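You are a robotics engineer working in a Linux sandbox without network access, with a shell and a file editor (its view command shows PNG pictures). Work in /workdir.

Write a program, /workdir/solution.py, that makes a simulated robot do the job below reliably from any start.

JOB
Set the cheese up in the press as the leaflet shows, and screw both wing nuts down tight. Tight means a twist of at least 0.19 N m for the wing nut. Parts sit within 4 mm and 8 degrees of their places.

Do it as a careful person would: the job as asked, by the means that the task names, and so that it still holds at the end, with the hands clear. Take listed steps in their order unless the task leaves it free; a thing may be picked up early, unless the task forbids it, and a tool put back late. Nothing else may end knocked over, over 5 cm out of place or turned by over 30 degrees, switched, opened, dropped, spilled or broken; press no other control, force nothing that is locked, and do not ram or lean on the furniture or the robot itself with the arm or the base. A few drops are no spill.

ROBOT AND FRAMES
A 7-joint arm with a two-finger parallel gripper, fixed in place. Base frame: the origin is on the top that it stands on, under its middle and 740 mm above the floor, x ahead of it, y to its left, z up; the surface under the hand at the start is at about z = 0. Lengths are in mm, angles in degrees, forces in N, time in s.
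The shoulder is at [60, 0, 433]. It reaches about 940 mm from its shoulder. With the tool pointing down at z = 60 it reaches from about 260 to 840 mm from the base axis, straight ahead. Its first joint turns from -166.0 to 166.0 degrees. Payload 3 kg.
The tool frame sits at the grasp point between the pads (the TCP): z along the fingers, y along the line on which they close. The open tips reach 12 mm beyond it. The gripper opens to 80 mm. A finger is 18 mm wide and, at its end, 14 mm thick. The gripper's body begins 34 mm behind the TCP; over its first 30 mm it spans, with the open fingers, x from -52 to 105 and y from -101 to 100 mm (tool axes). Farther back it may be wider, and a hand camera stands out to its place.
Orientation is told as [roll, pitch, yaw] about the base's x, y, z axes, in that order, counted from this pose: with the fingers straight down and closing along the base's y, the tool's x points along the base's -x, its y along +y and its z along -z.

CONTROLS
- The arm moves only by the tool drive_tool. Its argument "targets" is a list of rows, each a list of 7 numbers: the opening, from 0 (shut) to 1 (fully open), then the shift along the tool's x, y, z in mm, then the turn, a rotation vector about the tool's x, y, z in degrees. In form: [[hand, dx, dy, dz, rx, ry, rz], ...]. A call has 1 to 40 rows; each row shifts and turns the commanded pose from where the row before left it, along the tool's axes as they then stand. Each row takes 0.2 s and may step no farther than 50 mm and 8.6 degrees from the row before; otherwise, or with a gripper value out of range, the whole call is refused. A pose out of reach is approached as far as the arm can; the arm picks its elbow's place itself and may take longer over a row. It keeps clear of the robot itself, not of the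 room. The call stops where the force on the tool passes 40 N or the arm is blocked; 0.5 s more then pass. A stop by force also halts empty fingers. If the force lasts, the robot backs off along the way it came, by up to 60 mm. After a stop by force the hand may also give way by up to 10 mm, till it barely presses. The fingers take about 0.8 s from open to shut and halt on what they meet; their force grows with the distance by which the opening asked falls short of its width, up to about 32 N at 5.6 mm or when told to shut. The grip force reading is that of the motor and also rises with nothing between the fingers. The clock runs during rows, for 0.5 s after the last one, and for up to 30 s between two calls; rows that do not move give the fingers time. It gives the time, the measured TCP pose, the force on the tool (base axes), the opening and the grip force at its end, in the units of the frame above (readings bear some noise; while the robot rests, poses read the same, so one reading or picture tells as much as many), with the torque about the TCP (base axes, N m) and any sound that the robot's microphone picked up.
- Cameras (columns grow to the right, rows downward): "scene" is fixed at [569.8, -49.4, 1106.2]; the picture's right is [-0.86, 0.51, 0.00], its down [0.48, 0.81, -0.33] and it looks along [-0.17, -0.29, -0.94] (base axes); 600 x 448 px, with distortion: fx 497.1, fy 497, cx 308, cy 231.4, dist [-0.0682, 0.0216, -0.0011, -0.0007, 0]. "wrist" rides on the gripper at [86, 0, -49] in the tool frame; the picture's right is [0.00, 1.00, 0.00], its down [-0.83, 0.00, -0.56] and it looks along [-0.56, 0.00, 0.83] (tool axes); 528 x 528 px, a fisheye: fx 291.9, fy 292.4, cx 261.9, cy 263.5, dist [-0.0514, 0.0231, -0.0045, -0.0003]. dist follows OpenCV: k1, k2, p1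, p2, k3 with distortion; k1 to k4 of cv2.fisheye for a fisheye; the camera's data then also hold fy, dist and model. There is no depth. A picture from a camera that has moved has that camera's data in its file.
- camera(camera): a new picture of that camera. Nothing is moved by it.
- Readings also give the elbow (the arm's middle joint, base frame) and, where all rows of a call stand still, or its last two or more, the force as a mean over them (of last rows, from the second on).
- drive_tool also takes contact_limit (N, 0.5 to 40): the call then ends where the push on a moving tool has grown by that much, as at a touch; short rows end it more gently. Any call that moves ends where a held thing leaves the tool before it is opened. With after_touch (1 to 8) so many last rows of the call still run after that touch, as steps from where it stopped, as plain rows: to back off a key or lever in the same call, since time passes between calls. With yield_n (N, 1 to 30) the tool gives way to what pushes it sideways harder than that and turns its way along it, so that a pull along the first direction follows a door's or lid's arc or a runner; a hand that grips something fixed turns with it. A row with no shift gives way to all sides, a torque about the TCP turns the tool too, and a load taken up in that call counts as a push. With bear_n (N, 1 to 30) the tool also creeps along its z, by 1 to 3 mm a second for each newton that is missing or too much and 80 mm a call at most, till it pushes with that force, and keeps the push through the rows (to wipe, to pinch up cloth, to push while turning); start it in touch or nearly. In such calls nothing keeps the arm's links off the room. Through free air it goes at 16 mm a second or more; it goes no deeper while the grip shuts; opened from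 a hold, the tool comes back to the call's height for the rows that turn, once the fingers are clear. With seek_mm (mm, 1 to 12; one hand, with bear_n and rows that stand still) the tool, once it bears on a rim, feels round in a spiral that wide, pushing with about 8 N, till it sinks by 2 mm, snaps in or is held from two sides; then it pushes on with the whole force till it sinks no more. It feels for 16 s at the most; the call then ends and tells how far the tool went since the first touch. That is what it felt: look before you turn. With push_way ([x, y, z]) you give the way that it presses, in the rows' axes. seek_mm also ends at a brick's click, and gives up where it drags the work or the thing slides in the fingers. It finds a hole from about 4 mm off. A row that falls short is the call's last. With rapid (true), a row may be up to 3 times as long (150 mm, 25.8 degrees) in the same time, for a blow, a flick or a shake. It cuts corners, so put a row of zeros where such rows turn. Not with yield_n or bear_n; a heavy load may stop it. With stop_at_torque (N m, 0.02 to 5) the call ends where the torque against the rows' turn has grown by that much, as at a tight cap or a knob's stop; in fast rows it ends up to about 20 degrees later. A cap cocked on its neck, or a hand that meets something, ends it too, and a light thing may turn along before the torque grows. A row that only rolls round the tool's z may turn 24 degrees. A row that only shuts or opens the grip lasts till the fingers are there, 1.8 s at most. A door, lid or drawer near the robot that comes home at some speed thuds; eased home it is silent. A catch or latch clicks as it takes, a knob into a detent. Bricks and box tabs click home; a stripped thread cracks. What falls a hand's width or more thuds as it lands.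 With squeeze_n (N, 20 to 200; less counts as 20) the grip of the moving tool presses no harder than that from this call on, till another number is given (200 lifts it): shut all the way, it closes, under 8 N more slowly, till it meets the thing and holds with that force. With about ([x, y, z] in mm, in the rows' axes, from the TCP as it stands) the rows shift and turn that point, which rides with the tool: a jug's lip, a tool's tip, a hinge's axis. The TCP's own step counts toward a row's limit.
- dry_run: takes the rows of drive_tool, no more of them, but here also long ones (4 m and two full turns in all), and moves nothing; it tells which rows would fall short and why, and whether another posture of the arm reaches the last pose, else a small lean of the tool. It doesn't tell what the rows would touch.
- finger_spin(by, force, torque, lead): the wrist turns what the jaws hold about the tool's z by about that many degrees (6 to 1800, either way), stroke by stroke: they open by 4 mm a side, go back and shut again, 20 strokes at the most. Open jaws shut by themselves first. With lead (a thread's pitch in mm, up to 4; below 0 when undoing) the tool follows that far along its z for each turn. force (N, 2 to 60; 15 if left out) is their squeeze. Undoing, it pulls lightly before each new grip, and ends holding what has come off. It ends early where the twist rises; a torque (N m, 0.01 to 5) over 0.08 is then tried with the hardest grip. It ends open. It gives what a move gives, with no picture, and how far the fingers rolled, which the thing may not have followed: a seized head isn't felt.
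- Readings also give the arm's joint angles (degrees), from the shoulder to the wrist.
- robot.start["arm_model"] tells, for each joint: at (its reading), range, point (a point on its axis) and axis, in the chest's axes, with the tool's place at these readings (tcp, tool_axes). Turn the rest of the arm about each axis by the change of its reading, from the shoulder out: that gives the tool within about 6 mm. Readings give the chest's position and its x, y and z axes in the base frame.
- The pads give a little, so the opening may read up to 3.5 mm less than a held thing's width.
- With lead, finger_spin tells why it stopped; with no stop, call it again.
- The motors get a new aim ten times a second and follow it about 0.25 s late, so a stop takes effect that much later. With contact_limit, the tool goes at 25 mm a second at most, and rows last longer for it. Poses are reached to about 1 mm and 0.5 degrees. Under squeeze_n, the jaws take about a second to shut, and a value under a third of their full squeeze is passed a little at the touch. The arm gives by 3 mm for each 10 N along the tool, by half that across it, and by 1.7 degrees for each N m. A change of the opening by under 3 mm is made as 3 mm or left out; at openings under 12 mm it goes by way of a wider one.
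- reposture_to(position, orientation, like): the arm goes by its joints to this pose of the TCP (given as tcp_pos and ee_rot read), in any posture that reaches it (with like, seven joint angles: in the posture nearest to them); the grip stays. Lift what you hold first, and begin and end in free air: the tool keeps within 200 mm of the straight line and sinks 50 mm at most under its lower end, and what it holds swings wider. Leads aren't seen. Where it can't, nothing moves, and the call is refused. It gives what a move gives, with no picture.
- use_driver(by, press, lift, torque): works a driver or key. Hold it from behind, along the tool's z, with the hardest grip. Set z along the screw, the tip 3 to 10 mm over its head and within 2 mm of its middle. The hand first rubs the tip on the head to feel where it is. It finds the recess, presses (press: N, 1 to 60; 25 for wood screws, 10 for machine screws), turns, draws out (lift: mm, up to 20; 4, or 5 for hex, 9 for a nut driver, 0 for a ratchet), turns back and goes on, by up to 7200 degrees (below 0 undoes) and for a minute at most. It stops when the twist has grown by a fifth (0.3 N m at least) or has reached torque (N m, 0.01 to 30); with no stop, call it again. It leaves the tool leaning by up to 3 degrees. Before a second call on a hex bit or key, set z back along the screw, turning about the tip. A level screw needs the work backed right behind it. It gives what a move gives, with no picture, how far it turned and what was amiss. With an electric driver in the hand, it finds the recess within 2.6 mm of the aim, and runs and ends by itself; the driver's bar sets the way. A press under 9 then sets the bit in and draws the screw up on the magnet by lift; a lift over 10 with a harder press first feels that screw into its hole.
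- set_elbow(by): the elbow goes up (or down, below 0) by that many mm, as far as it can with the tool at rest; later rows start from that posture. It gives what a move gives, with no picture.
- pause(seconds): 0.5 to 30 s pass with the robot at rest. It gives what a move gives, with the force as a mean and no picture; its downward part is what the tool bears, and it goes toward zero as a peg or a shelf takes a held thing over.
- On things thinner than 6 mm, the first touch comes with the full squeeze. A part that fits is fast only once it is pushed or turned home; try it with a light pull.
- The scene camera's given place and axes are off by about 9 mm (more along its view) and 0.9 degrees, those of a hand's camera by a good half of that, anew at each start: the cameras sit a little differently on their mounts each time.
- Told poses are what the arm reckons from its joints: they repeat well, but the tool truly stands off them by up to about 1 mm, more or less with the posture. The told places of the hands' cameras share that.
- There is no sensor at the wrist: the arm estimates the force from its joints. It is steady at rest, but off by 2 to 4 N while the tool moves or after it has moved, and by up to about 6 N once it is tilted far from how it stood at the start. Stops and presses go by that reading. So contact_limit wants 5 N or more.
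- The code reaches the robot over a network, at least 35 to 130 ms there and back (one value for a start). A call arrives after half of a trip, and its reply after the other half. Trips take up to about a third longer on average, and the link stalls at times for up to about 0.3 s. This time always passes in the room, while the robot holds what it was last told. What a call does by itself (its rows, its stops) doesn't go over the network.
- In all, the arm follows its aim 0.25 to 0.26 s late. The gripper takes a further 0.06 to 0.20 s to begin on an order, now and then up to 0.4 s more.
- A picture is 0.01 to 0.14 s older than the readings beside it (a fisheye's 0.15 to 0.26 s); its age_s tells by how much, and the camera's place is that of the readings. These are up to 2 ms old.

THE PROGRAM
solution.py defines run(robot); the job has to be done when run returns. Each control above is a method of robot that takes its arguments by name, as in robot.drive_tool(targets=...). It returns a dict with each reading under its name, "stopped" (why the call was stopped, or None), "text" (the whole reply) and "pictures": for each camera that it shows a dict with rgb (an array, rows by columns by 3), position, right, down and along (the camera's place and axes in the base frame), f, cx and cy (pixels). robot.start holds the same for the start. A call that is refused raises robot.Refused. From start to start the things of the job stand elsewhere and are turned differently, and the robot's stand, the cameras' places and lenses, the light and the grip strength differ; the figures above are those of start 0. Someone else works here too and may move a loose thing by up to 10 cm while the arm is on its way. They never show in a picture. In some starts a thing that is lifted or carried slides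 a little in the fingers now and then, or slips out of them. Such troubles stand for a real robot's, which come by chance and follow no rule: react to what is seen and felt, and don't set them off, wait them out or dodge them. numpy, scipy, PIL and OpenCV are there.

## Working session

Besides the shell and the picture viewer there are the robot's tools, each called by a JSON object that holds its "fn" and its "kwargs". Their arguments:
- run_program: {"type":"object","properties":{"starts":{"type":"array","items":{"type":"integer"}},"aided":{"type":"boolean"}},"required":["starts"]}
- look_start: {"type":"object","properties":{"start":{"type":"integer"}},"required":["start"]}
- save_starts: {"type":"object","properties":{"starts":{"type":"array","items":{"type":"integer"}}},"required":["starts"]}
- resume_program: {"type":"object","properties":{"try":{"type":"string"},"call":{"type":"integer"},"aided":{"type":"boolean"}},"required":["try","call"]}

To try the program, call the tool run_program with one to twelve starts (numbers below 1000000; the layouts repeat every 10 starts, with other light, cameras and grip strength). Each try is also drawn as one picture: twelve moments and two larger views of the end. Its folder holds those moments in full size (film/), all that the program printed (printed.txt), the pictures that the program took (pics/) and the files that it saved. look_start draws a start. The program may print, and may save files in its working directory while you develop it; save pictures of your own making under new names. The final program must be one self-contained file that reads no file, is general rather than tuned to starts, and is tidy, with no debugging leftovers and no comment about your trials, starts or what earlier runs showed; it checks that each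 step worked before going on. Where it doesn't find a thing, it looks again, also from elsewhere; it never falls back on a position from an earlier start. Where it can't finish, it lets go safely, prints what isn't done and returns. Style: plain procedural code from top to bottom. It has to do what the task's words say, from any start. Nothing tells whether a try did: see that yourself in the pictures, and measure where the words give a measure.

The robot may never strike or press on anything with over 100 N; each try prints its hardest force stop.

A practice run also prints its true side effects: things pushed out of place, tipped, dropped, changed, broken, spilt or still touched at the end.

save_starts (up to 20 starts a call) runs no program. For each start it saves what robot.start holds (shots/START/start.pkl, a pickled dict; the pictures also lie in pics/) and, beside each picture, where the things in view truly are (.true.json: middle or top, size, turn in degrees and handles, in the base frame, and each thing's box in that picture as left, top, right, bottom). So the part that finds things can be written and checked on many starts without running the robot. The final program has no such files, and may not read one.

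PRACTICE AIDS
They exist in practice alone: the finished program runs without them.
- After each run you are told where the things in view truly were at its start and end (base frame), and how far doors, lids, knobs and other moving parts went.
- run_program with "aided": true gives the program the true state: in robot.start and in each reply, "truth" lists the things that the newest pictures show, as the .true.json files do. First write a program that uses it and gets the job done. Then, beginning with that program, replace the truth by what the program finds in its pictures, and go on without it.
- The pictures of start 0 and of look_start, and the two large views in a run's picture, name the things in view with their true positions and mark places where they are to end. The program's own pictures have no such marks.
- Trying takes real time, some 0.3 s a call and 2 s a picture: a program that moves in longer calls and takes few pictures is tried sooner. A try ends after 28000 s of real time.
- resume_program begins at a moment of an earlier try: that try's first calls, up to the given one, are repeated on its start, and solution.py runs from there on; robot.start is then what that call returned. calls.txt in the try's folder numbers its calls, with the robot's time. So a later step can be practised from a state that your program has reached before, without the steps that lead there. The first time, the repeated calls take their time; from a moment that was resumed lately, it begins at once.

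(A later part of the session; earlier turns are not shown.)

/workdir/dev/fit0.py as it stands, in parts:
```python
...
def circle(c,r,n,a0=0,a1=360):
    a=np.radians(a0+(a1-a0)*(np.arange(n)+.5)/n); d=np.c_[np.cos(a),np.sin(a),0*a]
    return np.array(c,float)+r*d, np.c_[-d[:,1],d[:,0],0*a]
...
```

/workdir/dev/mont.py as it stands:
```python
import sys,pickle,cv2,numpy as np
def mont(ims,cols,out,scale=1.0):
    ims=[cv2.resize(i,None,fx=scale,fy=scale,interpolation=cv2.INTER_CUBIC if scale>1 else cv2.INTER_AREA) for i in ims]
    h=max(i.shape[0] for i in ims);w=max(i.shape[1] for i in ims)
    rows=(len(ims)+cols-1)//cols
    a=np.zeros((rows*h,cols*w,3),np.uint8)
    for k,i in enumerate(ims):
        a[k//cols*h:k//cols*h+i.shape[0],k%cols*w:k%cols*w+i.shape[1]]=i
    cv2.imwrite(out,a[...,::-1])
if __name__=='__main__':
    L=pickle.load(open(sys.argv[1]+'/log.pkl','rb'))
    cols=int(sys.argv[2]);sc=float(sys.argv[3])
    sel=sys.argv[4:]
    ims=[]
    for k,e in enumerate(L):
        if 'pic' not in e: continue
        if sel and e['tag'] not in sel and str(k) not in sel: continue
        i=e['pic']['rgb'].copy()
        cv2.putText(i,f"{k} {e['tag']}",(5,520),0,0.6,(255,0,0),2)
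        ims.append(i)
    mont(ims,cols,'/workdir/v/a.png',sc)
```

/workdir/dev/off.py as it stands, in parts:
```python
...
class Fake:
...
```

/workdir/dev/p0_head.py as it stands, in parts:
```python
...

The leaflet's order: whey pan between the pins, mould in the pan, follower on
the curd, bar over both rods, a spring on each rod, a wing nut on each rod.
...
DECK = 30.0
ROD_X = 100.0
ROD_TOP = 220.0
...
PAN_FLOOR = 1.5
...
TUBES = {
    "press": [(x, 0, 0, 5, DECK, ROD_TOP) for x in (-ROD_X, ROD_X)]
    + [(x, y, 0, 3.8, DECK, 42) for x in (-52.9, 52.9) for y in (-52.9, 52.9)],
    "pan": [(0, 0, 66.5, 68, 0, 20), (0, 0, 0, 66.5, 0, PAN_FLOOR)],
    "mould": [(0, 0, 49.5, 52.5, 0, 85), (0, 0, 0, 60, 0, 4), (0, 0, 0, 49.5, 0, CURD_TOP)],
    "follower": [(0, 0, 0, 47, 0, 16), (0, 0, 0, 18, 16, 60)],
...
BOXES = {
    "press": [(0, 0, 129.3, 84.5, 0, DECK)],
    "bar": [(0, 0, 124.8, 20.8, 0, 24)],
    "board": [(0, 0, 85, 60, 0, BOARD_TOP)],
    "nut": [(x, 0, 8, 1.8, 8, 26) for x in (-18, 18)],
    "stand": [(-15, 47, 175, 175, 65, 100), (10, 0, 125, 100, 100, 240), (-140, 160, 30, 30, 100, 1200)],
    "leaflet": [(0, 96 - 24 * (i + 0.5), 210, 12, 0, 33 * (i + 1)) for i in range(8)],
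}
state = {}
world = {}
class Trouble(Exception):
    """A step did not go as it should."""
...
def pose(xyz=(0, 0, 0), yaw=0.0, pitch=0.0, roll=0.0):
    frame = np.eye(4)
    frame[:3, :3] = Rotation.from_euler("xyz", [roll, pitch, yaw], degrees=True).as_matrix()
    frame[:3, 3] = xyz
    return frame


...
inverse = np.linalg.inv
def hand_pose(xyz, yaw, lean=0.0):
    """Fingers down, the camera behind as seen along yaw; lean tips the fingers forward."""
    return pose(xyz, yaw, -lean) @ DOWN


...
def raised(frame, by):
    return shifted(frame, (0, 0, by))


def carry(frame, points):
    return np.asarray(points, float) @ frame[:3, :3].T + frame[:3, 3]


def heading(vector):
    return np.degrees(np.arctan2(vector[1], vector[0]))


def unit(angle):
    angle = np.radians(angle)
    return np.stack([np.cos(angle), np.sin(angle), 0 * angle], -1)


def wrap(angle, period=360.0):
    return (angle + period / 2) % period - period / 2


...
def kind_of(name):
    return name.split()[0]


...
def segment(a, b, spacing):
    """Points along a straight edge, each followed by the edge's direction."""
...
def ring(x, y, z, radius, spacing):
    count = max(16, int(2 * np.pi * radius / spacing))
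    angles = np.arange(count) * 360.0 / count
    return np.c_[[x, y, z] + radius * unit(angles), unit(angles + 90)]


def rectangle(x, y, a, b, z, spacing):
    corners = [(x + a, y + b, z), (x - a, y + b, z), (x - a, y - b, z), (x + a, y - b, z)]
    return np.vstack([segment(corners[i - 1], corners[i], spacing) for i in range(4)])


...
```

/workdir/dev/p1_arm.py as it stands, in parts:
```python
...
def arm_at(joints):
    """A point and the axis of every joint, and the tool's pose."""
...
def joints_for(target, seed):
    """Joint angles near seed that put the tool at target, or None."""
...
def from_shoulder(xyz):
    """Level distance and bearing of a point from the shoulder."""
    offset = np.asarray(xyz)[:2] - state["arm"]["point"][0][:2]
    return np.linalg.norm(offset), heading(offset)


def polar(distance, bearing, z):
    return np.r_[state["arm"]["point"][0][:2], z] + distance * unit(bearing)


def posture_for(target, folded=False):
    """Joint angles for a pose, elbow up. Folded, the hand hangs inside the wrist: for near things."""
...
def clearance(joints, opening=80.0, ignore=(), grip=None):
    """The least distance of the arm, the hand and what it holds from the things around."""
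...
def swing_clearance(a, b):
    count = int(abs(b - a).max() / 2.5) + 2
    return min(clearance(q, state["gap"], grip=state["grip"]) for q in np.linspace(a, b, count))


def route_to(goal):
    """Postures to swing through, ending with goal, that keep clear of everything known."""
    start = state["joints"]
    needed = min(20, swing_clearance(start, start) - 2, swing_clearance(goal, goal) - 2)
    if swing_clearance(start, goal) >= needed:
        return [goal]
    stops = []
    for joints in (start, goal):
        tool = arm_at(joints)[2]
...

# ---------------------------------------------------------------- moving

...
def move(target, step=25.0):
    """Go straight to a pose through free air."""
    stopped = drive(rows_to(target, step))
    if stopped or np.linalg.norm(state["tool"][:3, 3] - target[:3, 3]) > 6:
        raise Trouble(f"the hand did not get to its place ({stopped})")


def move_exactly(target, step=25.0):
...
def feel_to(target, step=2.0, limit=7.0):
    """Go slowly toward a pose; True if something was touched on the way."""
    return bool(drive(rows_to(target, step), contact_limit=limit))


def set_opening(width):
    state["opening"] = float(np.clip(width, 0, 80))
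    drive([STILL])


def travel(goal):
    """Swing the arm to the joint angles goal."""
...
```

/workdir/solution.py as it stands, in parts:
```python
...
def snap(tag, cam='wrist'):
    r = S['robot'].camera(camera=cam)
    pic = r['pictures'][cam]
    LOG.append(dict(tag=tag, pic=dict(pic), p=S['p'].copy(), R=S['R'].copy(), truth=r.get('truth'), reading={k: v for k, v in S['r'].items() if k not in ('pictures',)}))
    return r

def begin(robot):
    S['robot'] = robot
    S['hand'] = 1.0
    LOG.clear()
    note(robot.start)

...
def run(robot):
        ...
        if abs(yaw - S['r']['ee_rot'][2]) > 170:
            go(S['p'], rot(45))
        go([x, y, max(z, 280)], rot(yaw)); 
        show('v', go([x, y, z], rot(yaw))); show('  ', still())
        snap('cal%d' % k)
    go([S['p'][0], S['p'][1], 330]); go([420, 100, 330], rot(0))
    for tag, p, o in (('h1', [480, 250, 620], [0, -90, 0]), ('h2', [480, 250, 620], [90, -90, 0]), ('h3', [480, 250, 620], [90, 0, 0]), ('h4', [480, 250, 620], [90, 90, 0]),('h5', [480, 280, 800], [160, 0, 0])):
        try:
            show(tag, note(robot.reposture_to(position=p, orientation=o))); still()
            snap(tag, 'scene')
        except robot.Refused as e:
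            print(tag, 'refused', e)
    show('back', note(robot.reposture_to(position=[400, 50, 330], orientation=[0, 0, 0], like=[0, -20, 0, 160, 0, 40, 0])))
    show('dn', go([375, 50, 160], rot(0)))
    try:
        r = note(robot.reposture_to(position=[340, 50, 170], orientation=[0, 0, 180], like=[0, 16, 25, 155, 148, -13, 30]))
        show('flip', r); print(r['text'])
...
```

```bash
cd /workdir/dev; sed -i 's/"leaflet": \[(0, 96 - 24 \* (i + 0.5), 210/"leaflet": [(0, 24 * i - 84, 210/' p0_head.py
cat > p2_see.py <<'EOF'
# ---------------------------------------------------------------- seeing

def look(camera="wrist"):
    """Take a picture with the arm at rest."""
    if camera == "wrist":
        note(state["robot"].pause(seconds=0.5))
    view = dict(state["robot"].camera(camera=camera)["pictures"][camera])
    view["told"] = np.eye(4)
    view["told"][:3] = np.array([view["right"], view["down"], view["along"], view["position"]], float).T
    view["image"] = cv2.GaussianBlur(view["rgb"].astype(np.float32), (0, 0), 0.6)
    view.update(on_hand=camera == "wrist", tool=state["tool"], gap=state["gap"])
    return view


def camera_of(view, mount=None):
    if not view["on_hand"]:
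        return view["told"]
    return view["told"] @ (state["mount"] if mount is None else mount)


def project(view, points, mount=None):
    camera = camera_of(view, mount)
    x, y, z = np.moveaxis((points - camera[:3, 3]) @ camera[:3, :3], -1, 0)
    k = view["dist"]
    if view["model"] == "fisheye":
        r = np.hypot(x, y) + 1e-9
        angle = np.minimum(np.arctan2(r, z), 1.5)
        scale = angle * np.polyval([k[3], k[2], k[1], k[0], 1], angle ** 2) / r
        u, v = x * scale, y * scale
    else:
        x, y = (np.clip(c / np.maximum(z, 1), -1.2, 1.2) for c in (x, y))
        r = x * x + y * y
        scale = np.polyval([k[4], k[1], k[0], 1], r)
        u = x * scale + 2 * k[2] * x * y + k[3] * (r + 2 * x * x)
        v = y * scale + 2 * k[3] * x * y + k[2] * (r + 2 * y * y)
    return np.stack([view["f"] * u + view["cx"], view["fy"] * v + view["cy"]], -1)


def sample(image, pixels):
    pixels = pixels.astype(np.float32)
    return cv2.remap(image, pixels[..., 0], pixels[..., 1], cv2.INTER_LINEAR)


def blocked(points, eye, boxes, tubes, shrink=0.4):
    """Which of the sight lines from the points to the eye pass through these solids."""
    ray = eye - points + 1e-9
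    hit = np.zeros(points.shape[:-1], bool)
    for x, y, a, b, z0, z1 in boxes:
        low, high = np.array([x - a, y - b, z0]) + shrink, np.array([x + a, y + b, z1]) - shrink
        t0, t1 = (low - points) / ray, (high - points) / ray
        hit |= np.maximum(np.minimum(t0, t1).max(-1), 0) < np.minimum(np.maximum(t0, t1).min(-1), 1)
    for x, y, inner, outer, z0, z1 in tubes:
        t0, t1 = ((z - points[..., 2]) / ray[..., 2] for z in (z0 + shrink, z1 - shrink))
        first, last = np.maximum(np.minimum(t0, t1), 0), np.minimum(np.maximum(t0, t1), 1)
        flat, way = points[..., :2] - (x, y), ray[..., :2]
        nearest = np.clip(-(flat * way).sum(-1) / (way * way).sum(-1), first, last)
        near, r0, r1 = (np.linalg.norm(flat + t[..., None] * way, axis=-1) for t in (nearest, first, last))
        hit |= (first < last) & (near < outer - shrink) & (np.maximum(r0, r1) > inner + shrink)
    return hit


def in_sight(view, points, things):
    """Which points lie in the picture, hidden neither by the hand nor by any of the things."""
    pixels = project(view, points)
    size = np.array(view["rgb"].shape[1::-1])
    seen = ((pixels > 4) & (pixels < size - 5)).all(-1)
    eye = camera_of(view)[:3, 3]
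    solids = [(frame, BOXES.get(kind_of(name), []), TUBES.get(kind_of(name), []))
              for name, frame in things.items() if name != "leaflet"]
    if view["on_hand"]:
        seen &= np.linalg.norm(pixels - (view["cx"], view["cy"]), axis=-1) < 284
        half = view["gap"] / 2
        hand = [(0, 0, 25, 105, -110, -31)]
        for side in (-1, 1):
            hand += [(0, side * (half + 7), 11, 8, -12, 14), (0, side * (half + 16), 13, 15, -36, -8)]
        solids.append((view["tool"], hand, []))
    for frame, boxes, tubes in solids:
        back = inverse(frame)
        seen &= ~blocked(carry(back, points), carry(back, eye), boxes, tubes)
    return seen


WING = [(9.5, 4), (17, 7), (26, 18), (24.5, 25), (17.5, 27), (8, 14)]


def outline(kind, eye):
    """The edges of a thing that stand out when seen from eye: points, each with its direction."""
    edges = []

    def rim(x, y, z, radius, facing, spacing):
        """facing: 1 keeps the half toward the eye, -1 the other half, 0 all of it."""
        edge = ring(x, y, z, radius, spacing)
        outward = (edge[:, :2] - (x, y)) / radius
        edges.append(edge[facing * ((eye[:2] - edge[:, :2]) * outward).sum(1) >= 0])

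    def flanks(x, y, radius, z0, z1, spacing):
        reach = np.linalg.norm(eye[:2] - (x, y))
        if reach > 1.5 * radius:
            for side in (-1, 1):
                foot = (x, y, 0) + radius * unit(heading(eye[:2] - (x, y))
                                                 + side * np.degrees(np.arccos(radius / reach)))
                edges.append(segment(foot + (0, 0, z0), foot + (0, 0, z1), spacing))

    if kind in ("press", "bar", "board"):
        _, _, a, b, _, top = BOXES[kind][0]
        edge = rectangle(0, 0, a, b, top, 6 if kind == "press" else 3)
        outward = np.c_[edge[:, 4], -edge[:, 3]]
        edge[((eye[:2] - edge[:, :2]) * outward).sum(1) > 0, 2] = 0
        edges.append(edge)
    if kind == "press":
        for x in (-ROD_X, ROD_X):
            flanks(x, 0, 5, 60, ROD_TOP - 4, 6)
            rim(x, 0, ROD_TOP - 0.7, 4.8, -1, 1.5)
    elif kind == "bar":
        for x in (-ROD_X, ROD_X):
            rim(x, 0, 24, 6, 0, 1)
    elif kind in ("pan", "mould", "spring"):
        _, _, inner, outer, _, top = TUBES[kind][0]
        spacing = outer / 15
        rim(0, 0, top, outer, -1, spacing)
        rim(0, 0, top, inner, 0 if kind == "spring" else 1, spacing)
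        rim(0, 0, 0, 60 if kind == "mould" else outer, 1, spacing)
        flanks(0, 0, outer, 0, top, spacing)
    elif kind == "follower":
        rim(0, 0, 60, 18, 0, 2)
        rim(0, 0, 16, 47, 0, 3)
        rim(0, 0, 0, 47, 1, 3)
        flanks(0, 0, 18, 18, 58, 3)
    elif kind == "nut":
        rim(0, 0, 0, 10.5, 1, 1.5)
        rim(0, 0, 14, 8.5, -1, 1.5)
        for side, face in itertools.product((-1, 1), (-1.75, 1.75)):
            for (x0, z0), (x1, z1) in zip(WING, WING[1:]):
                edges.append(segment((side * x0, face, z0), (side * x1, face, z1), 2))
    return np.vstack(edges)


def visible_edges(name, frame, view):
    edges = outline(kind_of(name), carry(inverse(frame), camera_of(view)[:3, 3]))
    things = {**world, name: frame}
    if state["grip"] and state["grip"][0] != name:
        things[state["grip"][0]] = view["tool"] @ state["grip"][1]
    return edges[in_sight(view, carry(frame, edges[:, :3]), things)]


def edge_profiles(view, frame, edges, offsets):
    """Where the edges fall in the picture, their normals, and the contrast at offsets along those."""
    pixels = project(view, carry(frame, edges[:, :3]))
    along = project(view, carry(frame, edges[:, :3] + 0.2 * edges[:, 3:])) - pixels
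    along /= np.linalg.norm(along, axis=1)[:, None] + 1e-9
    normal = np.c_[-along[:, 1], along[:, 0]]
    spots = pixels[:, None] + offsets[:, None] * normal[:, None]
    step = sum(sign * sample(view["image"], spots + (sign * 0.5 * normal + aside * along)[:, None])
               for sign in (-1, 1) for aside in (-1, 0, 1))
    return pixels, normal, np.linalg.norm(step, axis=2) / 3


def match_edges(view, frame, edges, reach):
    """The picture's edge next to each edge point: its place, its normal and whether there is one."""
    offsets = np.arange(-reach - 0.5, reach + 0.6, 0.5)
    pixels, normal, contrast = edge_profiles(view, frame, edges, offsets)
    peak = (contrast[:, 1:-1] >= contrast[:, :-2]) & (contrast[:, 1:-1] > contrast[:, 2:])
    best = np.argmax(peak * contrast[:, 1:-1] * np.exp(-0.5 * (offsets[1:-1] / reach) ** 2), axis=1)
    rows = np.arange(len(edges))
    before, top, after = (contrast[rows, best + i] for i in range(3))
    offset = offsets[best + 1] + 0.25 * np.clip((before - after) / (before - 2 * top + after - 1e-9), -1, 1)
    return pixels + offset[:, None] * normal, normal, peak[rows, best] & (top > 6)


def nudge(change):
    frame = np.eye(4)
    frame[:3, :3] = cv2.Rodrigues(np.radians(change[3:]))[0]
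    frame[:3, 3] = change[:3]
    return frame


# How far (x, y, z, and turns about them) a pose may be expected to lie from its first guess.
STANDING = (20, 20, 0, 0, 0, 10)
STACKED = (20, 20, 10, 5, 5, 10)


def fit(name, guess, views, spread=STANDING, reaches=(5, 3, 2, 1.5), calibrate=False):
    """Fit a thing's outline to the pictures. Returns its pose and the share of edge points that agree.

    With calibrate, the wrist camera's place on its mount is fitted too.
    """
    spread = np.r_[spread, np.array([8, 8, 8, 1, 1, 1]) * calibrate]
    first_mount = state["mount"]
    change = np.zeros(12)
    share = 0.0
    for reach in reaches:
        frame = guess @ nudge(spread[:6] * change[:6])
        matches, count = [], 0
        for view in views:
            edges = visible_edges(name, frame, view)
            count += len(edges)
            if len(edges):
                spots, normal, found = match_edges(view, frame, edges, reach)
                matches.append((view, edges[found, :3], spots[found], normal[found]))
        if sum(len(match[1]) for match in matches) < 10:
            return guess, 0.0

        def misfit(values):
            frame = guess @ nudge(spread[:6] * values[:6])
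            mount = first_mount @ nudge(spread[6:] * values[6:])
            return np.concatenate([((project(view, carry(frame, points), mount) - spots) * normal).sum(1)
                                   for view, points, spots, normal in matches] + [0.5 * values])

        result = least_squares(misfit, change, loss="cauchy", f_scale=max(0.4, reach / 4), max_nfev=25)
        change = result.x
        state["mount"] = first_mount @ nudge(spread[6:] * change[6:])
        share = (abs(result.fun[:-12]) < 0.8).sum() / count
    return guess @ nudge(spread[:6] * change[:6]), share


EOF
cat > devhook.py <<'EOF'

import pickle as _pk, time as _time, os as _os
np.set_printoptions(precision=2, suppress=True, linewidth=200)
LOG = []
_look = look
def look(camera="wrist", tag=""):
    import inspect
    v = _look(camera)
    e = {k: x for k, x in v.items() if k != 'image'}
    e.update(tag=tag or inspect.stack()[1].function, world=dict(world), grip=state['grip'], mount=state['mount'], t=state.get('t'), joints=state['joints'])
    v['k'] = len(LOG)
    LOG.append(e)
    _pk.dump(e, open('view%03d.pkl' % v['k'], 'wb'))
    return v
_note = note
def note(reply):
    state['t'] = reply['t']; state['reply'] = reply
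    if reply.get('truth'): state['truth'] = reply['truth']
    if 'sound' in reply['text'] or 'heard' in reply['text']: print('   SOUND', [l for l in reply['text'].split('\n') if 'sound' in l or 'heard' in l])
    return _note(reply)
def show(tag):
    r = state['reply']
    print(f"{tag}: t={r['t']} p={r['tcp_pos']} rot={r['ee_rot']} F={r['contact_force']} T={r['torque']} gap={r['finger_gap']} gf={r['grip_force']} q={r['joint angles']}", (r['stopped'] or '')[:60])
def fmt(frame):
    return 'p=%s rpy=%s' % (frame[:3, 3], Rotation.from_matrix(frame[:3, :3]).as_euler('xyz', degrees=True))
def checkpoint(tag):
    _pk.dump((dict(world), {k: v for k, v in state.items() if k not in ('robot', 'reply')}), open('cp_%s.pkl' % tag, 'wb'))
    print('CHECKPOINT', tag, 't', state['t'])
def restore(robot, path):
    w, s = _pk.load(open(path, 'rb'))
    world.clear(); world.update(w); state.clear(); state.update(s); state['robot'] = robot
    if 'tcp_pos' in robot.start: note(robot.start)
NAMES={'press base':'press','whey pan':'pan','cheese mould':'mould','wooden follower':'follower','press bar':'bar','press spring':'spring','wing nut':'nut','peg board':'board','leaflet':'leaflet'}
def truth_world(things):
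    W={}
    for o in things:
        n=NAMES.get(o['name'])
        if not n: continue
        if n in('spring','nut'):
            n=n+(' 2' if n+' 1' in W else ' 1')
        W[n]=pose([o['centre'][0],o['centre'][1],o['foot_top_z'][0]],o['yaw'])
    return W
def truth(*names):
    t = state['robot'].camera(camera='scene').get('truth') or []
    for o in t:
        if not names or any(n in o['name'] for n in names): print('   TRUTH', o['name'], o['centre'], o['yaw'], o['tilt'], o['foot_top_z'])
EOF
cat > e3.py <<'EOF'

def run(robot):
    begin(robot)
    world.update(truth_world(robot.start['truth']))
    P = world['press']; c = P[:3, 3]; ax = heading(P[:3, 0]); ax = from_shoulder(c)[1] + wrap(ax - from_shoulder(c)[1], 180)
    views = []
    for yaw, z in ((-90, 265), (0, 300), (90, 265), (170, 265)):
        q = posture_for(hand_pose([c[0], c[1], z], ax + yaw)); travel(q); show('cal'); print('   asked', q)
        views.append(look())
    world['press'], s = fit('press', P, views, reaches=(12, 8, 5, 3, 2, 1.5), calibrate=True)
    print('press', fmt(world['press']), s, 'mount', fmt(state['mount']))
    c = world['press'][:3, 3]; ax = ax + wrap(heading(world['press'][:3, 0]) - ax, 180)
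    for name, r, top, rest in (('pan', 67.2, 16, DECK), ('mould', 51, 76, DECK + PAN_FLOOR)):
        p = world[name][:3, 3]; d, b = from_shoulder(p)
        travel(posture_for(hand_pose(polar(min(d, 730), b, top + 150), b)))
        world[name], s = fit(name, world[name], [look()]); print(name, fmt(world[name]), s)
        p = world[name][:3, 3]
        yaw = b + 20
        G = hand_pose(p + r * unit(yaw + 90) + [0, 0, top], yaw)
        print('clear', clearance(posture_for(G), 24, ignore=[name]))
        set_opening(26)
        travel(posture_for(raised(G, 50))); move_exactly(raised(G, 25)); show('above'); look()
        move(G, 10); show('at'); set_opening(0); show('shut')
        state['grip'] = (name, inverse(state['tool']) @ world.pop(name))
        move(raised(G, 60), 10); show('lifted')
        v = look()
        f, s = fit(name, v['tool'] @ state['grip'][1], [v], STACKED); print('in hand', fmt(f), s, 'expected', fmt(v['tool'] @ state['grip'][1]))
        G = hand_pose(c + r * unit(ax + 90) + [0, 0, rest + top], ax)
        print('clear', clearance(posture_for(G), 24, ignore=[name]))
        travel(posture_for(raised(G, 60))); move_exactly(raised(G, 30)); show('over'); v = look()
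        f, s = fit(name, v['tool'] @ state['grip'][1], [v], STACKED); print('in hand', fmt(f), s, 'expected', fmt(v['tool'] @ state['grip'][1]))
        truth('pan', 'mould')
        print(feel_to(raised(G, -4), 1.5)); show('down')
        set_opening(22); show('open')
        world[name] = pose([c[0], c[1], rest]); state['grip'] = None
        move(raised(G, 50), 10)
        set_opening(80)
        travel(posture_for(hand_pose([c[0], c[1], 255], ax + 90)))
        v = look(); f, s = fit(name, world[name], [v], STACKED); print('placed', fmt(f), s)
        f, s = fit('press', world['press'], [v]); print('press', fmt(f), s)
        truth('pan', 'mould', 'base')
        set_opening(80)
        checkpoint(name)
EOF
cat > mk.sh <<'EOF'
#!/bin/bash
cd /workdir/dev; cat p[0-9]_*.py devhook.py "$@" > ../solution.py; python3 -m py_compile ../solution.py
EOF
chmod +x mk.sh; ./mk.sh e3.py
```

```text
(no output)
```

{"fn": "run_program", "kwargs": {"starts": [7], "aided": true}}

```text
start 7: the program crashed; ended at 37 s after 29 calls; force stops 0; side effects: cp pan is still touched; picture: runs/005_start7/film.png
truly, at the start (base frame, mm): press base middle [541.0, -78.0, 110.0], turned -178.0 degrees; whey pan middle [813.0, -90.0, 10.0], turned 159.0 degrees; cheese mould middle [683.0, 132.0, 43.0], turned -170.0 degrees; wooden follower middle [899.0, 144.0, 30.0], turned 180.0 degrees; press bar middle [249.0, -173.0, 12.0], turned -177.0 degrees; press spring middle [387.0, 94.0, 28.0], turned -180.0 degrees; press spring middle [307.0, 94.0, 28.0], turned -180.0 degrees; wing nut middle [392.0, 159.0, 24.0], turned -180.0 degrees; wing nut middle [302.0, 159.0, 24.0], turned -180.0 degrees; peg board middle [347.0, 124.0, 10.0], turned -180.0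 degrees
truly, at the end (base frame, mm): press base middle [541.0, -78.0, 110.0], turned -178.0 degrees; whey pan middle [814.0, -88.0, 64.0], turned 161.0 degrees; cheese mould middle [683.0, 132.0, 43.0], turned -170.0 degrees; wooden follower middle [899.0, 144.0, 30.0], turned 180.0 degrees; press bar middle [249.0, -173.0, 12.0], turned -177.0 degrees; press spring middle [387.0, 94.0, 28.0], turned -180.0 degrees; press spring middle [307.0, 94.0, 28.0], turned -180.0 degrees; wing nut middle [392.0, 159.0, 24.0], turned -180.0 degrees; wing nut middle [302.0, 159.0, 24.0], turned -180.0 degrees; leaflet middle [815.0, -314.0, 133.0], turned -179.0 degrees
gf=0.1 q=[-9.0, 5.5, -0.3, 139.8, 0.4, 34.8, 78.5] 
   asked [ -9.22   5.43  -0.   139.7   -0.    34.87  78.79]
cal: t=6.6 p=[541.0, -78.0, 300.4] rot=[-0.1, 0.0, 2.0] F=[0.2, -0.2, -1.3] T=[0.23, 0.01, -0.11] gap=79.9 gf=0.0 q=[-11.4, 1.1, 2.3, 138.7, -0.2, 40.2, -11.0] 
   asked [ -9.22   1.13  -0.   138.74  -0.    40.14 -11.21]
cal: t=10.8 p=[540.7, -78.1, 264.8] rot=[0.1, 0.2, 92.0] F=[0.2, -1.0, -1.7] T=[0.09, 0.06, 0.08] gap=79.9 gf=0.0 q=[-14.0, 5.5, 4.7, 139.7, -1.2, 35.0, -100.3] 
   asked [  -9.21    5.43   -0.    139.7    -0.     34.87 -101.2 ]
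cal: t=14.8 p=[540.6, -78.1, 264.8] rot=[-0.1, 0.0, 172.2] F=[1.8, -0.7, 0.8] T=[-0.02, 0.21, 0.05] gap=79.9 gf=0.1 q=[-10.4, 5.4, 1.2, 139.7, -0.1, 34.9, -181.4] 
   asked [  -9.22    5.42   -0.    139.71   -0.     34.87 -181.2 ]
press p=[541.83 -78.05   0.  ] rpy=[   0.     0.  -176.8] 0.8977159880834161 mount p=[-0.88 -2.5  -2.46] rpy=[-0.01  0.4  -1.26]
pan p=[813.81 -89.78   0.  ] rpy=[  0.     0.   161.56] 0.7615384615384615
clear 30.72974194695736
above: t=30.4 p=[798.0, -24.8, 41.2] rot=[0.1, 0.0, 13.4] F=[0.9, -1.6, -0.2] T=[0.24, -0.08, 0.14] gap=26.4 gf=0.1 q=[-2.3, 69.3, 0.5, 66.8, -0.5, 43.9, -15.2] 
at: t=32.9 p=[798.8, -24.4, 16.8] rot=[0.1, -0.1, 12.9] F=[0.9, -0.1, 1.7] T=[-0.03, -0.17, 0.09] gap=26.4 gf=0.5 q=[-2.2, 73.4, 0.4, 63.0, -0.4, 43.6, -14.7] 
shut: t=34.1 p=[798.8, -24.5, 17.1] rot=[-0.3, -0.1, 12.7] F=[-0.2, -0.6, 0.7] T=[-0.24, -0.1, -0.09] gap=3.6 gf=40.3 q=[-1.9, 73.2, 0.1, 63.2, -0.5, 43.4, -14.3] 
lifted: t=35.9 p=[798.0, -24.6, 74.6] rot=[0.3, -0.1, 13.4] F=[1.7, 0.1, -1.3] T=[0.09, 0.21, -0.13] gap=3.4 gf=40.3 q=[-2.5, 64.4, 0.7, 70.6, -0.4, 44.9, -15.3] 
in hand p=[819.4  -87.08  54.08] rpy=[ -5.51   1.87 159.89] 0.4025974025974026 expected p=[813.77 -89.51  56.7 ] rpy=[ -0.51  -0.31 162.27]
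clear 3.9999867252114
Traceback (most recent call last):
  File "solution.py", line 654, in run
    travel(posture_for(raised(G, 60))); move_exactly(raised(G, 30)); show('over'); v = look()
    ~~~~~~^^^^^^^^^^^^^^^^^^^^^^^^^^^^
  File "solution.py", line 344, in travel
    for joints in route_to(goal):
                  ~~~~~~~~^^^^^^
  File "solution.py", line 280, in route_to
    raise Trouble("no clear way for the arm")
<run_path>.Trouble: no clear way for the arm
```

```bash
cd /workdir/runs; ls; cat 005*/printed.txt | cut -c1-260
```

```text
002_start1
003_start9
004_start9
005_start7
cal: t=2.3 p=[540.7, -78.4, 264.3] rot=[0.0, 0.2, -88.1] F=[1.3, -0.8, -0.3] T=[0.12, -0.01, -0.02] gap=79.9 gf=0.1 q=[-9.0, 5.5, -0.3, 139.8, 0.4, 34.8, 78.5] 
   asked [ -9.22   5.43  -0.   139.7   -0.    34.87  78.79]
cal: t=6.6 p=[541.0, -78.0, 300.4] rot=[-0.1, 0.0, 2.0] F=[0.2, -0.2, -1.3] T=[0.23, 0.01, -0.11] gap=79.9 gf=0.0 q=[-11.4, 1.1, 2.3, 138.7, -0.2, 40.2, -11.0] 
   asked [ -9.22   1.13  -0.   138.74  -0.    40.14 -11.21]
cal: t=10.8 p=[540.7, -78.1, 264.8] rot=[0.1, 0.2, 92.0] F=[0.2, -1.0, -1.7] T=[0.09, 0.06, 0.08] gap=79.9 gf=0.0 q=[-14.0, 5.5, 4.7, 139.7, -1.2, 35.0, -100.3] 
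   asked [  -9.21    5.43   -0.    139.7    -0.     34.87 -101.2 ]
cal: t=14.8 p=[540.6, -78.1, 264.8] rot=[-0.1, 0.0, 172.2] F=[1.8, -0.7, 0.8] T=[-0.02, 0.21, 0.05] gap=79.9 gf=0.1 q=[-10.4, 5.4, 1.2, 139.7, -0.1, 34.9, -181.4] 
   asked [  -9.22    5.42   -0.    139.71   -0.     34.87 -181.2 ]
press p=[541.83 -78.05   0.  ] rpy=[   0.     0.  -176.8] 0.8977159880834161 mount p=[-0.88 -2.5  -2.46] rpy=[-0.01  0.4  -1.26]
pan p=[813.81 -89.78   0.  ] rpy=[  0.     0.   161.56] 0.7615384615384615
clear 30.72974194695736
above: t=30.4 p=[798.0, -24.8, 41.2] rot=[0.1, 0.0, 13.4] F=[0.9, -1.6, -0.2] T=[0.24, -0.08, 0.14] gap=26.4 gf=0.1 q=[-2.3, 69.3, 0.5, 66.8, -0.5, 43.9, -15.2] 
at: t=32.9 p=[798.8, -24.4, 16.8] rot=[0.1, -0.1, 12.9] F=[0.9, -0.1, 1.7] T=[-0.03, -0.17, 0.09] gap=26.4 gf=0.5 q=[-2.2, 73.4, 0.4, 63.0, -0.4, 43.6, -14.7] 
shut: t=34.1 p=[798.8, -24.5, 17.1] rot=[-0.3, -0.1, 12.7] F=[-0.2, -0.6, 0.7] T=[-0.24, -0.1, -0.09] gap=3.6 gf=40.3 q=[-1.9, 73.2, 0.1, 63.2, -0.5, 43.4, -14.3] 
lifted: t=35.9 p=[798.0, -24.6, 74.6] rot=[0.3, -0.1, 13.4] F=[1.7, 0.1, -1.3] T=[0.09, 0.21, -0.13] gap=3.4 gf=40.3 q=[-2.5, 64.4, 0.7, 70.6, -0.4, 44.9, -15.3] 
in hand p=[819.4  -87.08  54.08] rpy=[ -5.51   1.87 159.89] 0.4025974025974026 expected p=[813.77 -89.51  56.7 ] rpy=[ -0.51  -0.31 162.27]
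clear 3.9999867252114
Traceback (most recent call last):
  File "solution.py", line 654, in run
    travel(posture_for(raised(G, 60))); move_exactly(raised(G, 30)); show('over'); v = look()
    ~~~~~~^^^^^^^^^^^^^^^^^^^^^^^^^^^^
  File "solution.py", line 344, in travel
    for joints in route_to(goal):
                  ~~~~~~~~^^^^^^
  File "solution.py", line 280, in route_to
    raise Trouble("no clear way for the arm")
<run_path>.Trouble: no clear way for the arm
```

```bash
cd /workdir/dev; cat >> off.py <<'EOF'
def run_dir(n): return sorted(glob.glob('/workdir/runs/%03d_*'%n))[0] if isinstance(n,int) else n
def load(n,k,apply=True):
    v=pickle.load(open(run_dir(n)+'/view%03d.pkl'%k,'rb'))
    v['image']=cv2.GaussianBlur(v['rgb'].astype(np.float32),(0,0),0.6); v['k']=k
    if apply:
        world.clear(); world.update(v['world']); state.update(grip=v['grip'],mount=v['mount'],tool=v['tool'],gap=v['gap'],joints=v['joints'])
    return v
def nviews(n): return len(glob.glob(run_dir(n)+'/view*.pkl'))
def fmt(frame):
    return 'p=%s rpy=%s' % (frame[:3, 3], Rotation.from_matrix(frame[:3, :3]).as_euler('xyz', degrees=True))
def draw(v,items=None,sc=1.0,box=None,label=True):
    im=cv2.resize(v['rgb'],None,fx=sc,fy=sc,interpolation=cv2.INTER_CUBIC)
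    if items is None:
        items={n:f for n,f in world.items() if n not in('stand','leaflet')}
        if state.get('grip'): items[state['grip'][0]]=v['tool']@state['grip'][1]
    for n,f in items.items():
        e=visible_edges(n,f,v)
        for u in project(v,carry(f,e[:,:3])):
            cv2.circle(im,tuple(int(a) for a in ((u+.5)*sc-.5)*16),12,(0,255,0),-1,cv2.LINE_AA,4)
    if box: im=im[int(box[1]*sc):int(box[3]*sc),int(box[0]*sc):int(box[2]*sc)].copy()
    if label: cv2.putText(im,f"{v['k']} {v['tag']}",(5,im.shape[0]-8),0,0.6,(255,0,0),2)
    return im
def sheet(n,ks,cols=3,sc=1.0,box=None,overlay=True):
    ims=[]
    for k in ks:
        v=load(n,k); ims.append(draw(v,None if overlay else {},sc,box))
    mont(ims,cols,'/workdir/v/a.png')
if 'arm' not in state: begin(Fake(0))
EOF
python3 -c "
from off import *
sheet(5,[4,5,6],3,1.1)"
```

```text
(no output)
```

View /workdir/v/a.png

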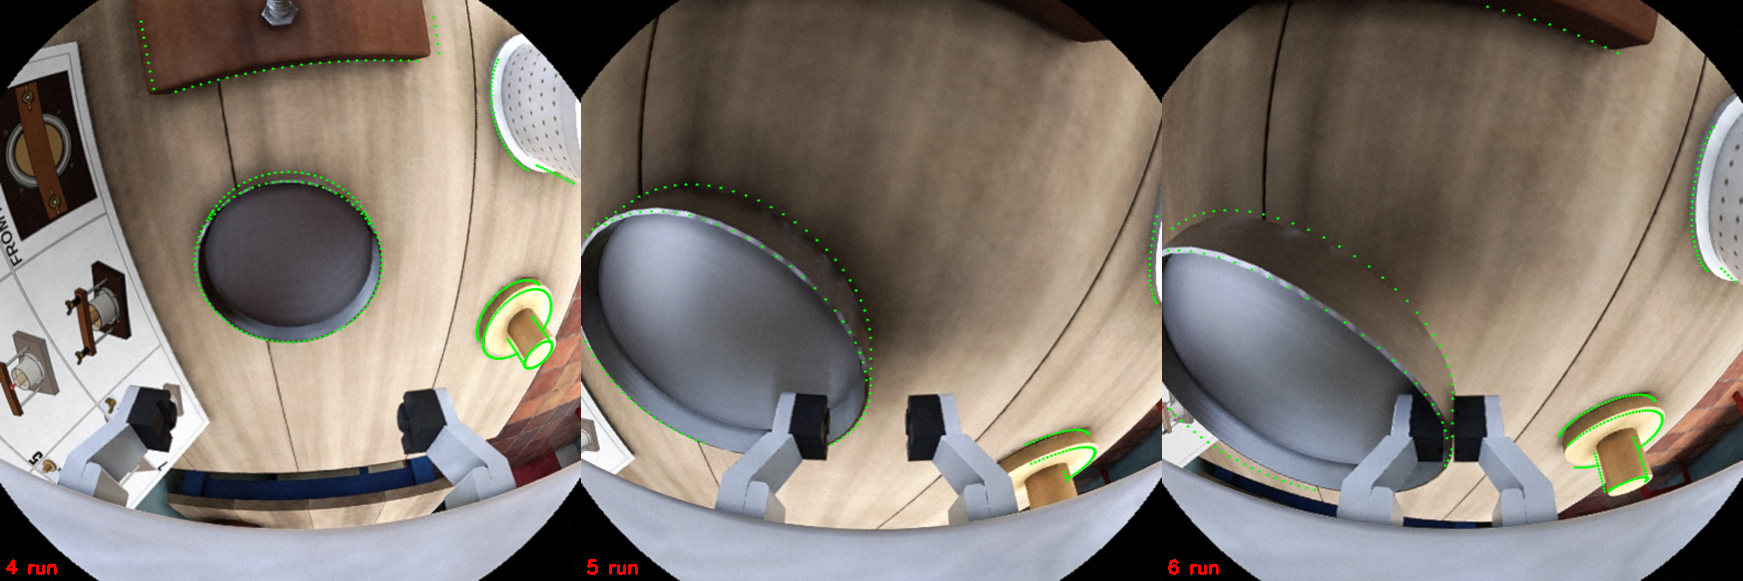

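```bash
cd /workdir/dev; python3 - <<'EOF'
s=open('p1_arm.py').read()
a=s.index('def route_to(goal):'); b=s.index('# ---------------------------------------------------------------- moving')
s=s[:a]+'''def stops_near(joints):
    """Postures above and beside a given one, from which the way may be clear."""
    tool = arm_at(joints)[2]
    distance, bearing = from_shoulder(tool[:3, 3])
    z = tool[2, 3]
    if abs(joints[4]) > 90:
        stops = [posture_for(hand_pose(polar(225, bearing, 215), bearing + 180), folded=True)]
        for reach, height in ((312, 345), (290, 430)):
            above = hand_pose(polar(reach, bearing, height), bearing - joints[6])
            stops.append(joints_for(above, np.array([bearing, 0, 0, 160, 0, 30, joints[6]])))
        return stops
    reach = np.clip(distance, 312, 760)
    places = [(reach, 0, height) for height in (z + 50, z + 110, 345) if z < height <= 345]
    places.append((np.clip(distance, 290, 700), 0, 430))
    if state["grip"] and z < 250:
        places += [(reach, side * np.degrees(170 / reach), z + up) for side in (-1, 1) for up in (0, 70)]
    stops = []
    for reach, aside, height in places:
        above = pose(yaw=aside) @ tool
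        above[:3, 3] = polar(reach, bearing + aside, height)
        stops.append(joints_for(above, joints + [aside, 0, 0, 0, 0, 0, 0]))
    return stops


def route_to(goal):
    """Postures to swing through, ending with goal, that keep clear of everything known."""
    start = state["joints"]
    at_ends = min(swing_clearance(start, start), swing_clearance(goal, goal)) - 1.5
    if swing_clearance(start, goal) >= min(20, at_ends):
        return [goal]
    stops = [q for q in stops_near(start) + stops_near(goal) if q is not None]
    stops = [start] + [q for q in stops if swing_clearance(q, q) > 10] + [goal]
    places = np.array([arm_at(q)[2][:3, 3] for q in stops])
    cost = (abs(np.array(stops)[:, None] - stops).max(2) + 25 + places[:, 2] * (0.2 if state["grip"] else 0))
    last = len(stops) - 1
    routes = [(0, *via, last) for count in range(4) for via in itertools.permutations(range(1, last), count)]
    routes.sort(key=lambda route: cost[route[:-1], route[1:]].sum())
    legs = {}
    for margin in (20, 10):
        for route in routes:
            for leg in zip(route, route[1:]):
                if leg not in legs:
                    legs[leg] = swing_clearance(stops[leg[0]], stops[leg[1]])
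                if legs[leg] < (min(margin, at_ends) if leg[0] == 0 or leg[1] == last else margin):
                    break
            else:
                return [stops[i] for i in route[1:]]
    raise Trouble("no clear way for the arm")


'''+s[b:]
open('p1_arm.py','w').write(s)
s=open('e3.py').read()
s=s.replace('''for yaw, z in ((-90, 265), (0, 300), (90, 265), (170, 265)):
        q = posture_for(hand_pose([c[0], c[1], z], ax + yaw))''','''for yaw, z, dx, dy in ((-90, 265, 60, -30), (0, 300, 60, 50), (90, 265, -60, 30), (170, 265, -60, -30)):
        q = posture_for(hand_pose(carry(pose([c[0], c[1], 0], ax), [dx, dy, z]), ax + yaw))''')
s+='''
    name = 'follower'
    p = world[name][:3, 3]; d, b = from_shoulder(p)
    travel(posture_for(hand_pose(polar(d - 110, b, 190), b, 20)))
    world[name], s = fit(name, world[name], [look()]); print(name, fmt(world[name]), s)
    p = world[name][:3, 3]; d, b = from_shoulder(p)
    for lean in (25, 30, 35, 40):
        for back in (0, 5):
            G = hand_pose(p + [0, 0, 48], b, lean) @ pose([0, 0, -back]); q = posture_for(G)
            print(lean, back, q, None if q is None else clearance(q, 60, ignore=[name]))
    checkpoint('foll')
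'''
open('e3.py','w').write(s)
EOF
./mk.sh e3.py
```

```text
(no output)
```

{"fn": "run_program", "kwargs": {"starts": [7], "aided": true}}

```text
start 7: the program ran to its end; ended at 112 s after 86 calls; force stops 0; side effects: none; picture: runs/006_start7/film.png
truly, at the start (base frame, mm): press base middle [541.0, -78.0, 110.0], turned -178.0 degrees; whey pan middle [813.0, -90.0, 10.0], turned 159.0 degrees; cheese mould middle [683.0, 132.0, 43.0], turned -170.0 degrees; wooden follower middle [899.0, 144.0, 30.0], turned 180.0 degrees; press bar middle [249.0, -173.0, 12.0], turned -177.0 degrees; press spring middle [387.0, 94.0, 28.0], turned -180.0 degrees; press spring middle [307.0, 94.0, 28.0], turned -180.0 degrees; wing nut middle [392.0, 159.0, 24.0], turned -180.0 degrees; wing nut middle [302.0, 159.0, 24.0], turned -180.0 degrees; peg board middle [347.0, 124.0, 10.0], turned -180.0 degrees
truly, at the end (base frame, mm): press base middle [541.0, -78.0, 110.0], turned -178.0 degrees; whey pan middle [543.0, -76.0, 42.0], turned 149.0 degrees; cheese mould middle [542.0, -77.0, 78.0], turned 161.0 degrees; wooden follower middle [899.0, 144.0, 30.0], turned 180.0 degrees; press spring middle [387.0, 94.0, 28.0], turned -180.0 degrees; press spring middle [307.0, 94.0, 28.0], turned -180.0 degrees; wing nut middle [392.0, 159.0, 24.0], turned -180.0 degrees; wing nut middle [302.0, 159.0, 24.0], turned -180.0 degrees; leaflet middle [815.0, -314.0, 133.0], turned -179.0 degrees
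 0.1, 31.6] F=[-0.4, -0.8, 0.4] T=[0.05, -0.06, 0.05] gap=26.2 gf=0.1 q=[16.0, 43.6, 0.3, 107.6, -0.6, 28.9, -14.9] 
at: t=78.5 p=[657.1, 174.9, 76.1] rot=[-0.2, -0.3, 32.1] F=[0.6, -1.2, -0.1] T=[-0.03, -0.05, 0.16] gap=26.2 gf=0.2 q=[16.0, 46.9, 0.4, 106.5, -0.9, 26.3, -15.1] 
shut: t=79.7 p=[657.1, 174.6, 76.2] rot=[-0.2, -0.3, 32.2] F=[1.5, -2.1, -0.2] T=[0.09, -0.11, 0.13] gap=4.6 gf=39.8 q=[15.9, 46.9, 0.4, 106.5, -0.9, 26.3, -15.2] 
lifted: t=81.5 p=[656.9, 175.4, 136.8] rot=[0.5, 0.0, 31.7] F=[1.7, 0.2, -4.6] T=[0.1, 0.13, 0.02] gap=4.6 gf=39.9 q=[15.3, 38.8, 1.0, 109.4, -0.4, 31.9, -15.2] 
in hand p=[682.73 133.66  59.77] rpy=[  -0.45   -0.05 -170.54] 0.8396946564885496 expected p=[682.52 132.77  59.59] rpy=[  -0.53   -0.54 -170.64]
clear 25.623606165849765
over: t=90.3 p=[539.7, -26.9, 137.3] rot=[-0.1, -0.3, 2.3] F=[1.5, -0.7, -4.9] T=[0.3, -0.05, 0.0] gap=4.6 gf=40.0 q=[-3.3, 23.9, 0.1, 139.6, -0.4, 16.2, -5.1] 
in hand p=[542.55 -76.36  60.11] rpy=[ -0.27   0.09 161.  ] 0.6842105263157895 expected p=[541.66 -77.31  61.01] rpy=[ -0.09  -0.04 160.06]
   TRUTH whey pan [543.0, -76.0, 42.0] 149.0 0 [32.0, 52.0]
   TRUTH cheese mould [542.0, -77.0, 103.0] 161.0 0 [60.0, 146.0]
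True
down: t=96.3 p=[540.0, -27.1, 112.3] rot=[-0.4, 0.0, 2.2] F=[-0.3, 0.0, -2.2] T=[0.27, -0.24, -0.04] gap=4.6 gf=39.4 q=[-2.8, 28.1, -0.4, 138.2, -0.9, 13.6, -4.5] stopped in row 20: the force on the tool changed by as much 
open: t=97.5 p=[540.0, -27.3, 112.3] rot=[0.1, 0.0, 2.2] F=[1.2, -0.2, -0.3] T=[0.13, -0.02, 0.02] gap=21.6 gf=0.1 q=[-3.7, 28.1, 0.4, 138.2, -0.4, 13.8, -5.3] 
placed p=[539.97 -82.51  64.04] rpy=[8.14 1.56 0.44] 0.19387755102040816
press p=[542.01 -78.22   0.  ] rpy=[   0.      0.   -177.56] 0.7511111111111111
   TRUTH press base [541.0, -78.0, 110.0] -178.0 0 [0.0, 220.0]
   TRUTH whey pan [543.0, -76.0, 42.0] 149.0 0 [32.0, 52.0]
   TRUTH cheese mould [542.0, -77.0, 78.0] 161.0 0 [36.0, 121.0]
CHECKPOINT mould t 107.2
follower p=[898.42 143.54   0.  ] rpy=[  0.     0.   176.04] 0.6231884057971014
25 0 None None
25 5 None None
30 0 [ 9.71 89.66  0.   37.99  0.   22.36  0.01] 34.693617350291056
30 5 [ 9.71 86.59  0.   43.13  0.   20.29  0.01] 39.0237911481152
35 0 [ 9.71 87.98  0.   43.86  0.   13.17  0.01] 25.01856526025015
35 5 [ 9.71 85.54  0.   47.91  0.   11.55  0.01] 29.113707294473038
40 0 [ 9.71 88.28  0.   46.18  0.    5.54  0.01] 15.357850320312956
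40 5 [ 9.71 85.97  0.   50.06  0.    3.97  0.01] 19.188331369049912
CHECKPOINT foll t 111.5
```

```bash
cd /workdir/runs; cat 006*/printed.txt | grep -v -e '^cal' -e asked | sed 's/ q=.*\]//' | cut -c1-220; tail -3 006*/calls.txt
```

```text
press p=[541.85 -78.2    0.  ] rpy=[   0.      0.   -177.79] 0.8914223669923995 mount p=[ 1.4  -2.22 -2.76] rpy=[ 0.09 -0.31 -0.43]
pan p=[813.87 -90.25   0.  ] rpy=[  0.     0.   160.49] 0.7769230769230769
clear 31.582716757247084
above: t=32.0 p=[798.4, -25.5, 41.0] rot=[-0.3, -0.2, 13.1] F=[0.9, -1.4, 0.5] T=[0.24, 0.07, 0.01] gap=26.4 gf=0.1 
at: t=34.5 p=[798.6, -24.9, 16.8] rot=[0.2, 0.2, 13.1] F=[0.4, -0.6, 3.0] T=[0.04, -0.11, 0.1] gap=26.4 gf=0.0 
shut: t=35.8 p=[798.8, -24.6, 16.9] rot=[-0.2, 0.1, 13.6] F=[-0.4, -1.2, 3.6] T=[-0.07, -0.05, 0.0] gap=3.6 gf=40.2 
lifted: t=37.7 p=[798.4, -24.9, 74.7] rot=[0.5, 0.2, 13.1] F=[1.3, 0.2, -3.4] T=[-0.02, 0.08, 0.14] gap=3.6 gf=40.1 
in hand p=[815.06 -88.8   56.33] rpy=[ -2.39   0.55 159.65] 0.6301369863013698 expected p=[813.03 -90.45  56.88] rpy=[ -0.53  -0.47 160.09]
clear 3.9999853892483017
over: t=47.8 p=[539.8, -11.0, 76.3] rot=[-0.2, 0.1, 2.3] F=[2.1, -1.8, -0.6] T=[0.18, 0.04, 0.01] gap=3.6 gf=40.3 
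in hand p=[544.14 -76.55  59.28] rpy=[ -1.86   1.1  149.58] 0.676056338028169 expected p=[541.72 -78.33  59.4 ] rpy=[  0.     0.   149.19]
   TRUTH whey pan [543.0, -77.0, 66.0] 149.0 3 [51.0, 81.0]
   TRUTH cheese mould [683.0, 132.0, 43.0] -170.0 0 [0.0, 85.0]
True
down: t=54.1 p=[540.0, -11.5, 49.0] rot=[-0.7, -0.1, 2.2] F=[1.6, -1.2, 0.4] T=[-0.14, 0.24, -0.04] gap=3.6 gf=40.0 stopped in row 21: the force on the tool changed by as much 
open: t=55.1 p=[539.8, -10.7, 48.7] rot=[0.3, 0.0, 2.2] F=[0.8, 0.5, -1.8] T=[-0.03, 0.07, -0.1] gap=21.6 gf=0.0 
placed p=[542.88 -82.53  40.31] rpy=[ 5.08 -9.43  0.95] 0.4636363636363636
press p=[542.32 -78.4    0.  ] rpy=[   0.     0.  -177.5] 0.7601626016260162
   TRUTH press base [541.0, -78.0, 110.0] -178.0 0 [0.0, 220.0]
   TRUTH whey pan [543.0, -76.0, 42.0] 149.0 0 [32.0, 52.0]
   TRUTH cheese mould [683.0, 132.0, 43.0] -170.0 0 [0.0, 85.0]
CHECKPOINT pan t 65.0
mould p=[684.   131.76   0.  ] rpy=[   0.      0.   -170.05] 0.8047337278106509
clear 109.00001558351153
above: t=76.0 p=[657.9, 174.8, 100.9] rot=[-0.1, 0.1, 31.6] F=[-0.4, -0.8, 0.4] T=[0.05, -0.06, 0.05] gap=26.2 gf=0.1 
at: t=78.5 p=[657.1, 174.9, 76.1] rot=[-0.2, -0.3, 32.1] F=[0.6, -1.2, -0.1] T=[-0.03, -0.05, 0.16] gap=26.2 gf=0.2 
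shut: t=79.7 p=[657.1, 174.6, 76.2] rot=[-0.2, -0.3, 32.2] F=[1.5, -2.1, -0.2] T=[0.09, -0.11, 0.13] gap=4.6 gf=39.8 
lifted: t=81.5 p=[656.9, 175.4, 136.8] rot=[0.5, 0.0, 31.7] F=[1.7, 0.2, -4.6] T=[0.1, 0.13, 0.02] gap=4.6 gf=39.9 
in hand p=[682.73 133.66  59.77] rpy=[  -0.45   -0.05 -170.54] 0.8396946564885496 expected p=[682.52 132.77  59.59] rpy=[  -0.53   -0.54 -170.64]
clear 25.623606165849765
over: t=90.3 p=[539.7, -26.9, 137.3] rot=[-0.1, -0.3, 2.3] F=[1.5, -0.7, -4.9] T=[0.3, -0.05, 0.0] gap=4.6 gf=40.0 
in hand p=[542.55 -76.36  60.11] rpy=[ -0.27   0.09 161.  ] 0.6842105263157895 expected p=[541.66 -77.31  61.01] rpy=[ -0.09  -0.04 160.06]
   TRUTH whey pan [543.0, -76.0, 42.0] 149.0 0 [32.0, 52.0]
   TRUTH cheese mould [542.0, -77.0, 103.0] 161.0 0 [60.0, 146.0]
True
down: t=96.3 p=[540.0, -27.1, 112.3] rot=[-0.4, 0.0, 2.2] F=[-0.3, 0.0, -2.2] T=[0.27, -0.24, -0.04] gap=4.6 gf=39.4 stopped in row 20: the force on the tool changed by as much 
open: t=97.5 p=[540.0, -27.3, 112.3] rot=[0.1, 0.0, 2.2] F=[1.2, -0.2, -0.3] T=[0.13, -0.02, 0.02] gap=21.6 gf=0.1 
placed p=[539.97 -82.51  64.04] rpy=[8.14 1.56 0.44] 0.19387755102040816
press p=[542.01 -78.22   0.  ] rpy=[   0.      0.   -177.56] 0.7511111111111111
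   TRUTH press base [541.0, -78.0, 110.0] -178.0 0 [0.0, 220.0]
   TRUTH whey pan [543.0, -76.0, 42.0] 149.0 0 [32.0, 52.0]
   TRUTH cheese mould [542.0, -77.0, 78.0] 161.0 0 [36.0, 121.0]
CHECKPOINT mould t 107.2
follower p=[898.42 143.54   0.  ] rpy=[  0.     0.   176.04] 0.6231884057971014
25 0 None None
25 5 None None
30 0 [ 9.71 89.66  0.   37.99  0.   22.36  0.01] 34.693617350291056
30 5 [ 9.71 86.59  0.   43.13  0.   20.29  0.01] 39.0237911481152
35 0 [ 9.71 87.98  0.   43.86  0.   13.17  0.01] 25.01856526025015
35 5 [ 9.71 85.54  0.   47.91  0.   11.55  0.01] 29.113707294473038
40 0 [ 9.71 88.28  0.   46.18  0.    5.54  0.01] 15.357850320312956
40 5 [ 9.71 85.97  0.   50.06  0.    3.97  0.01] 19.188331369049912
CHECKPOINT foll t 111.5
84 110.4 s reposture_to
85 111.5 s pause
86 111.6 s camera
```

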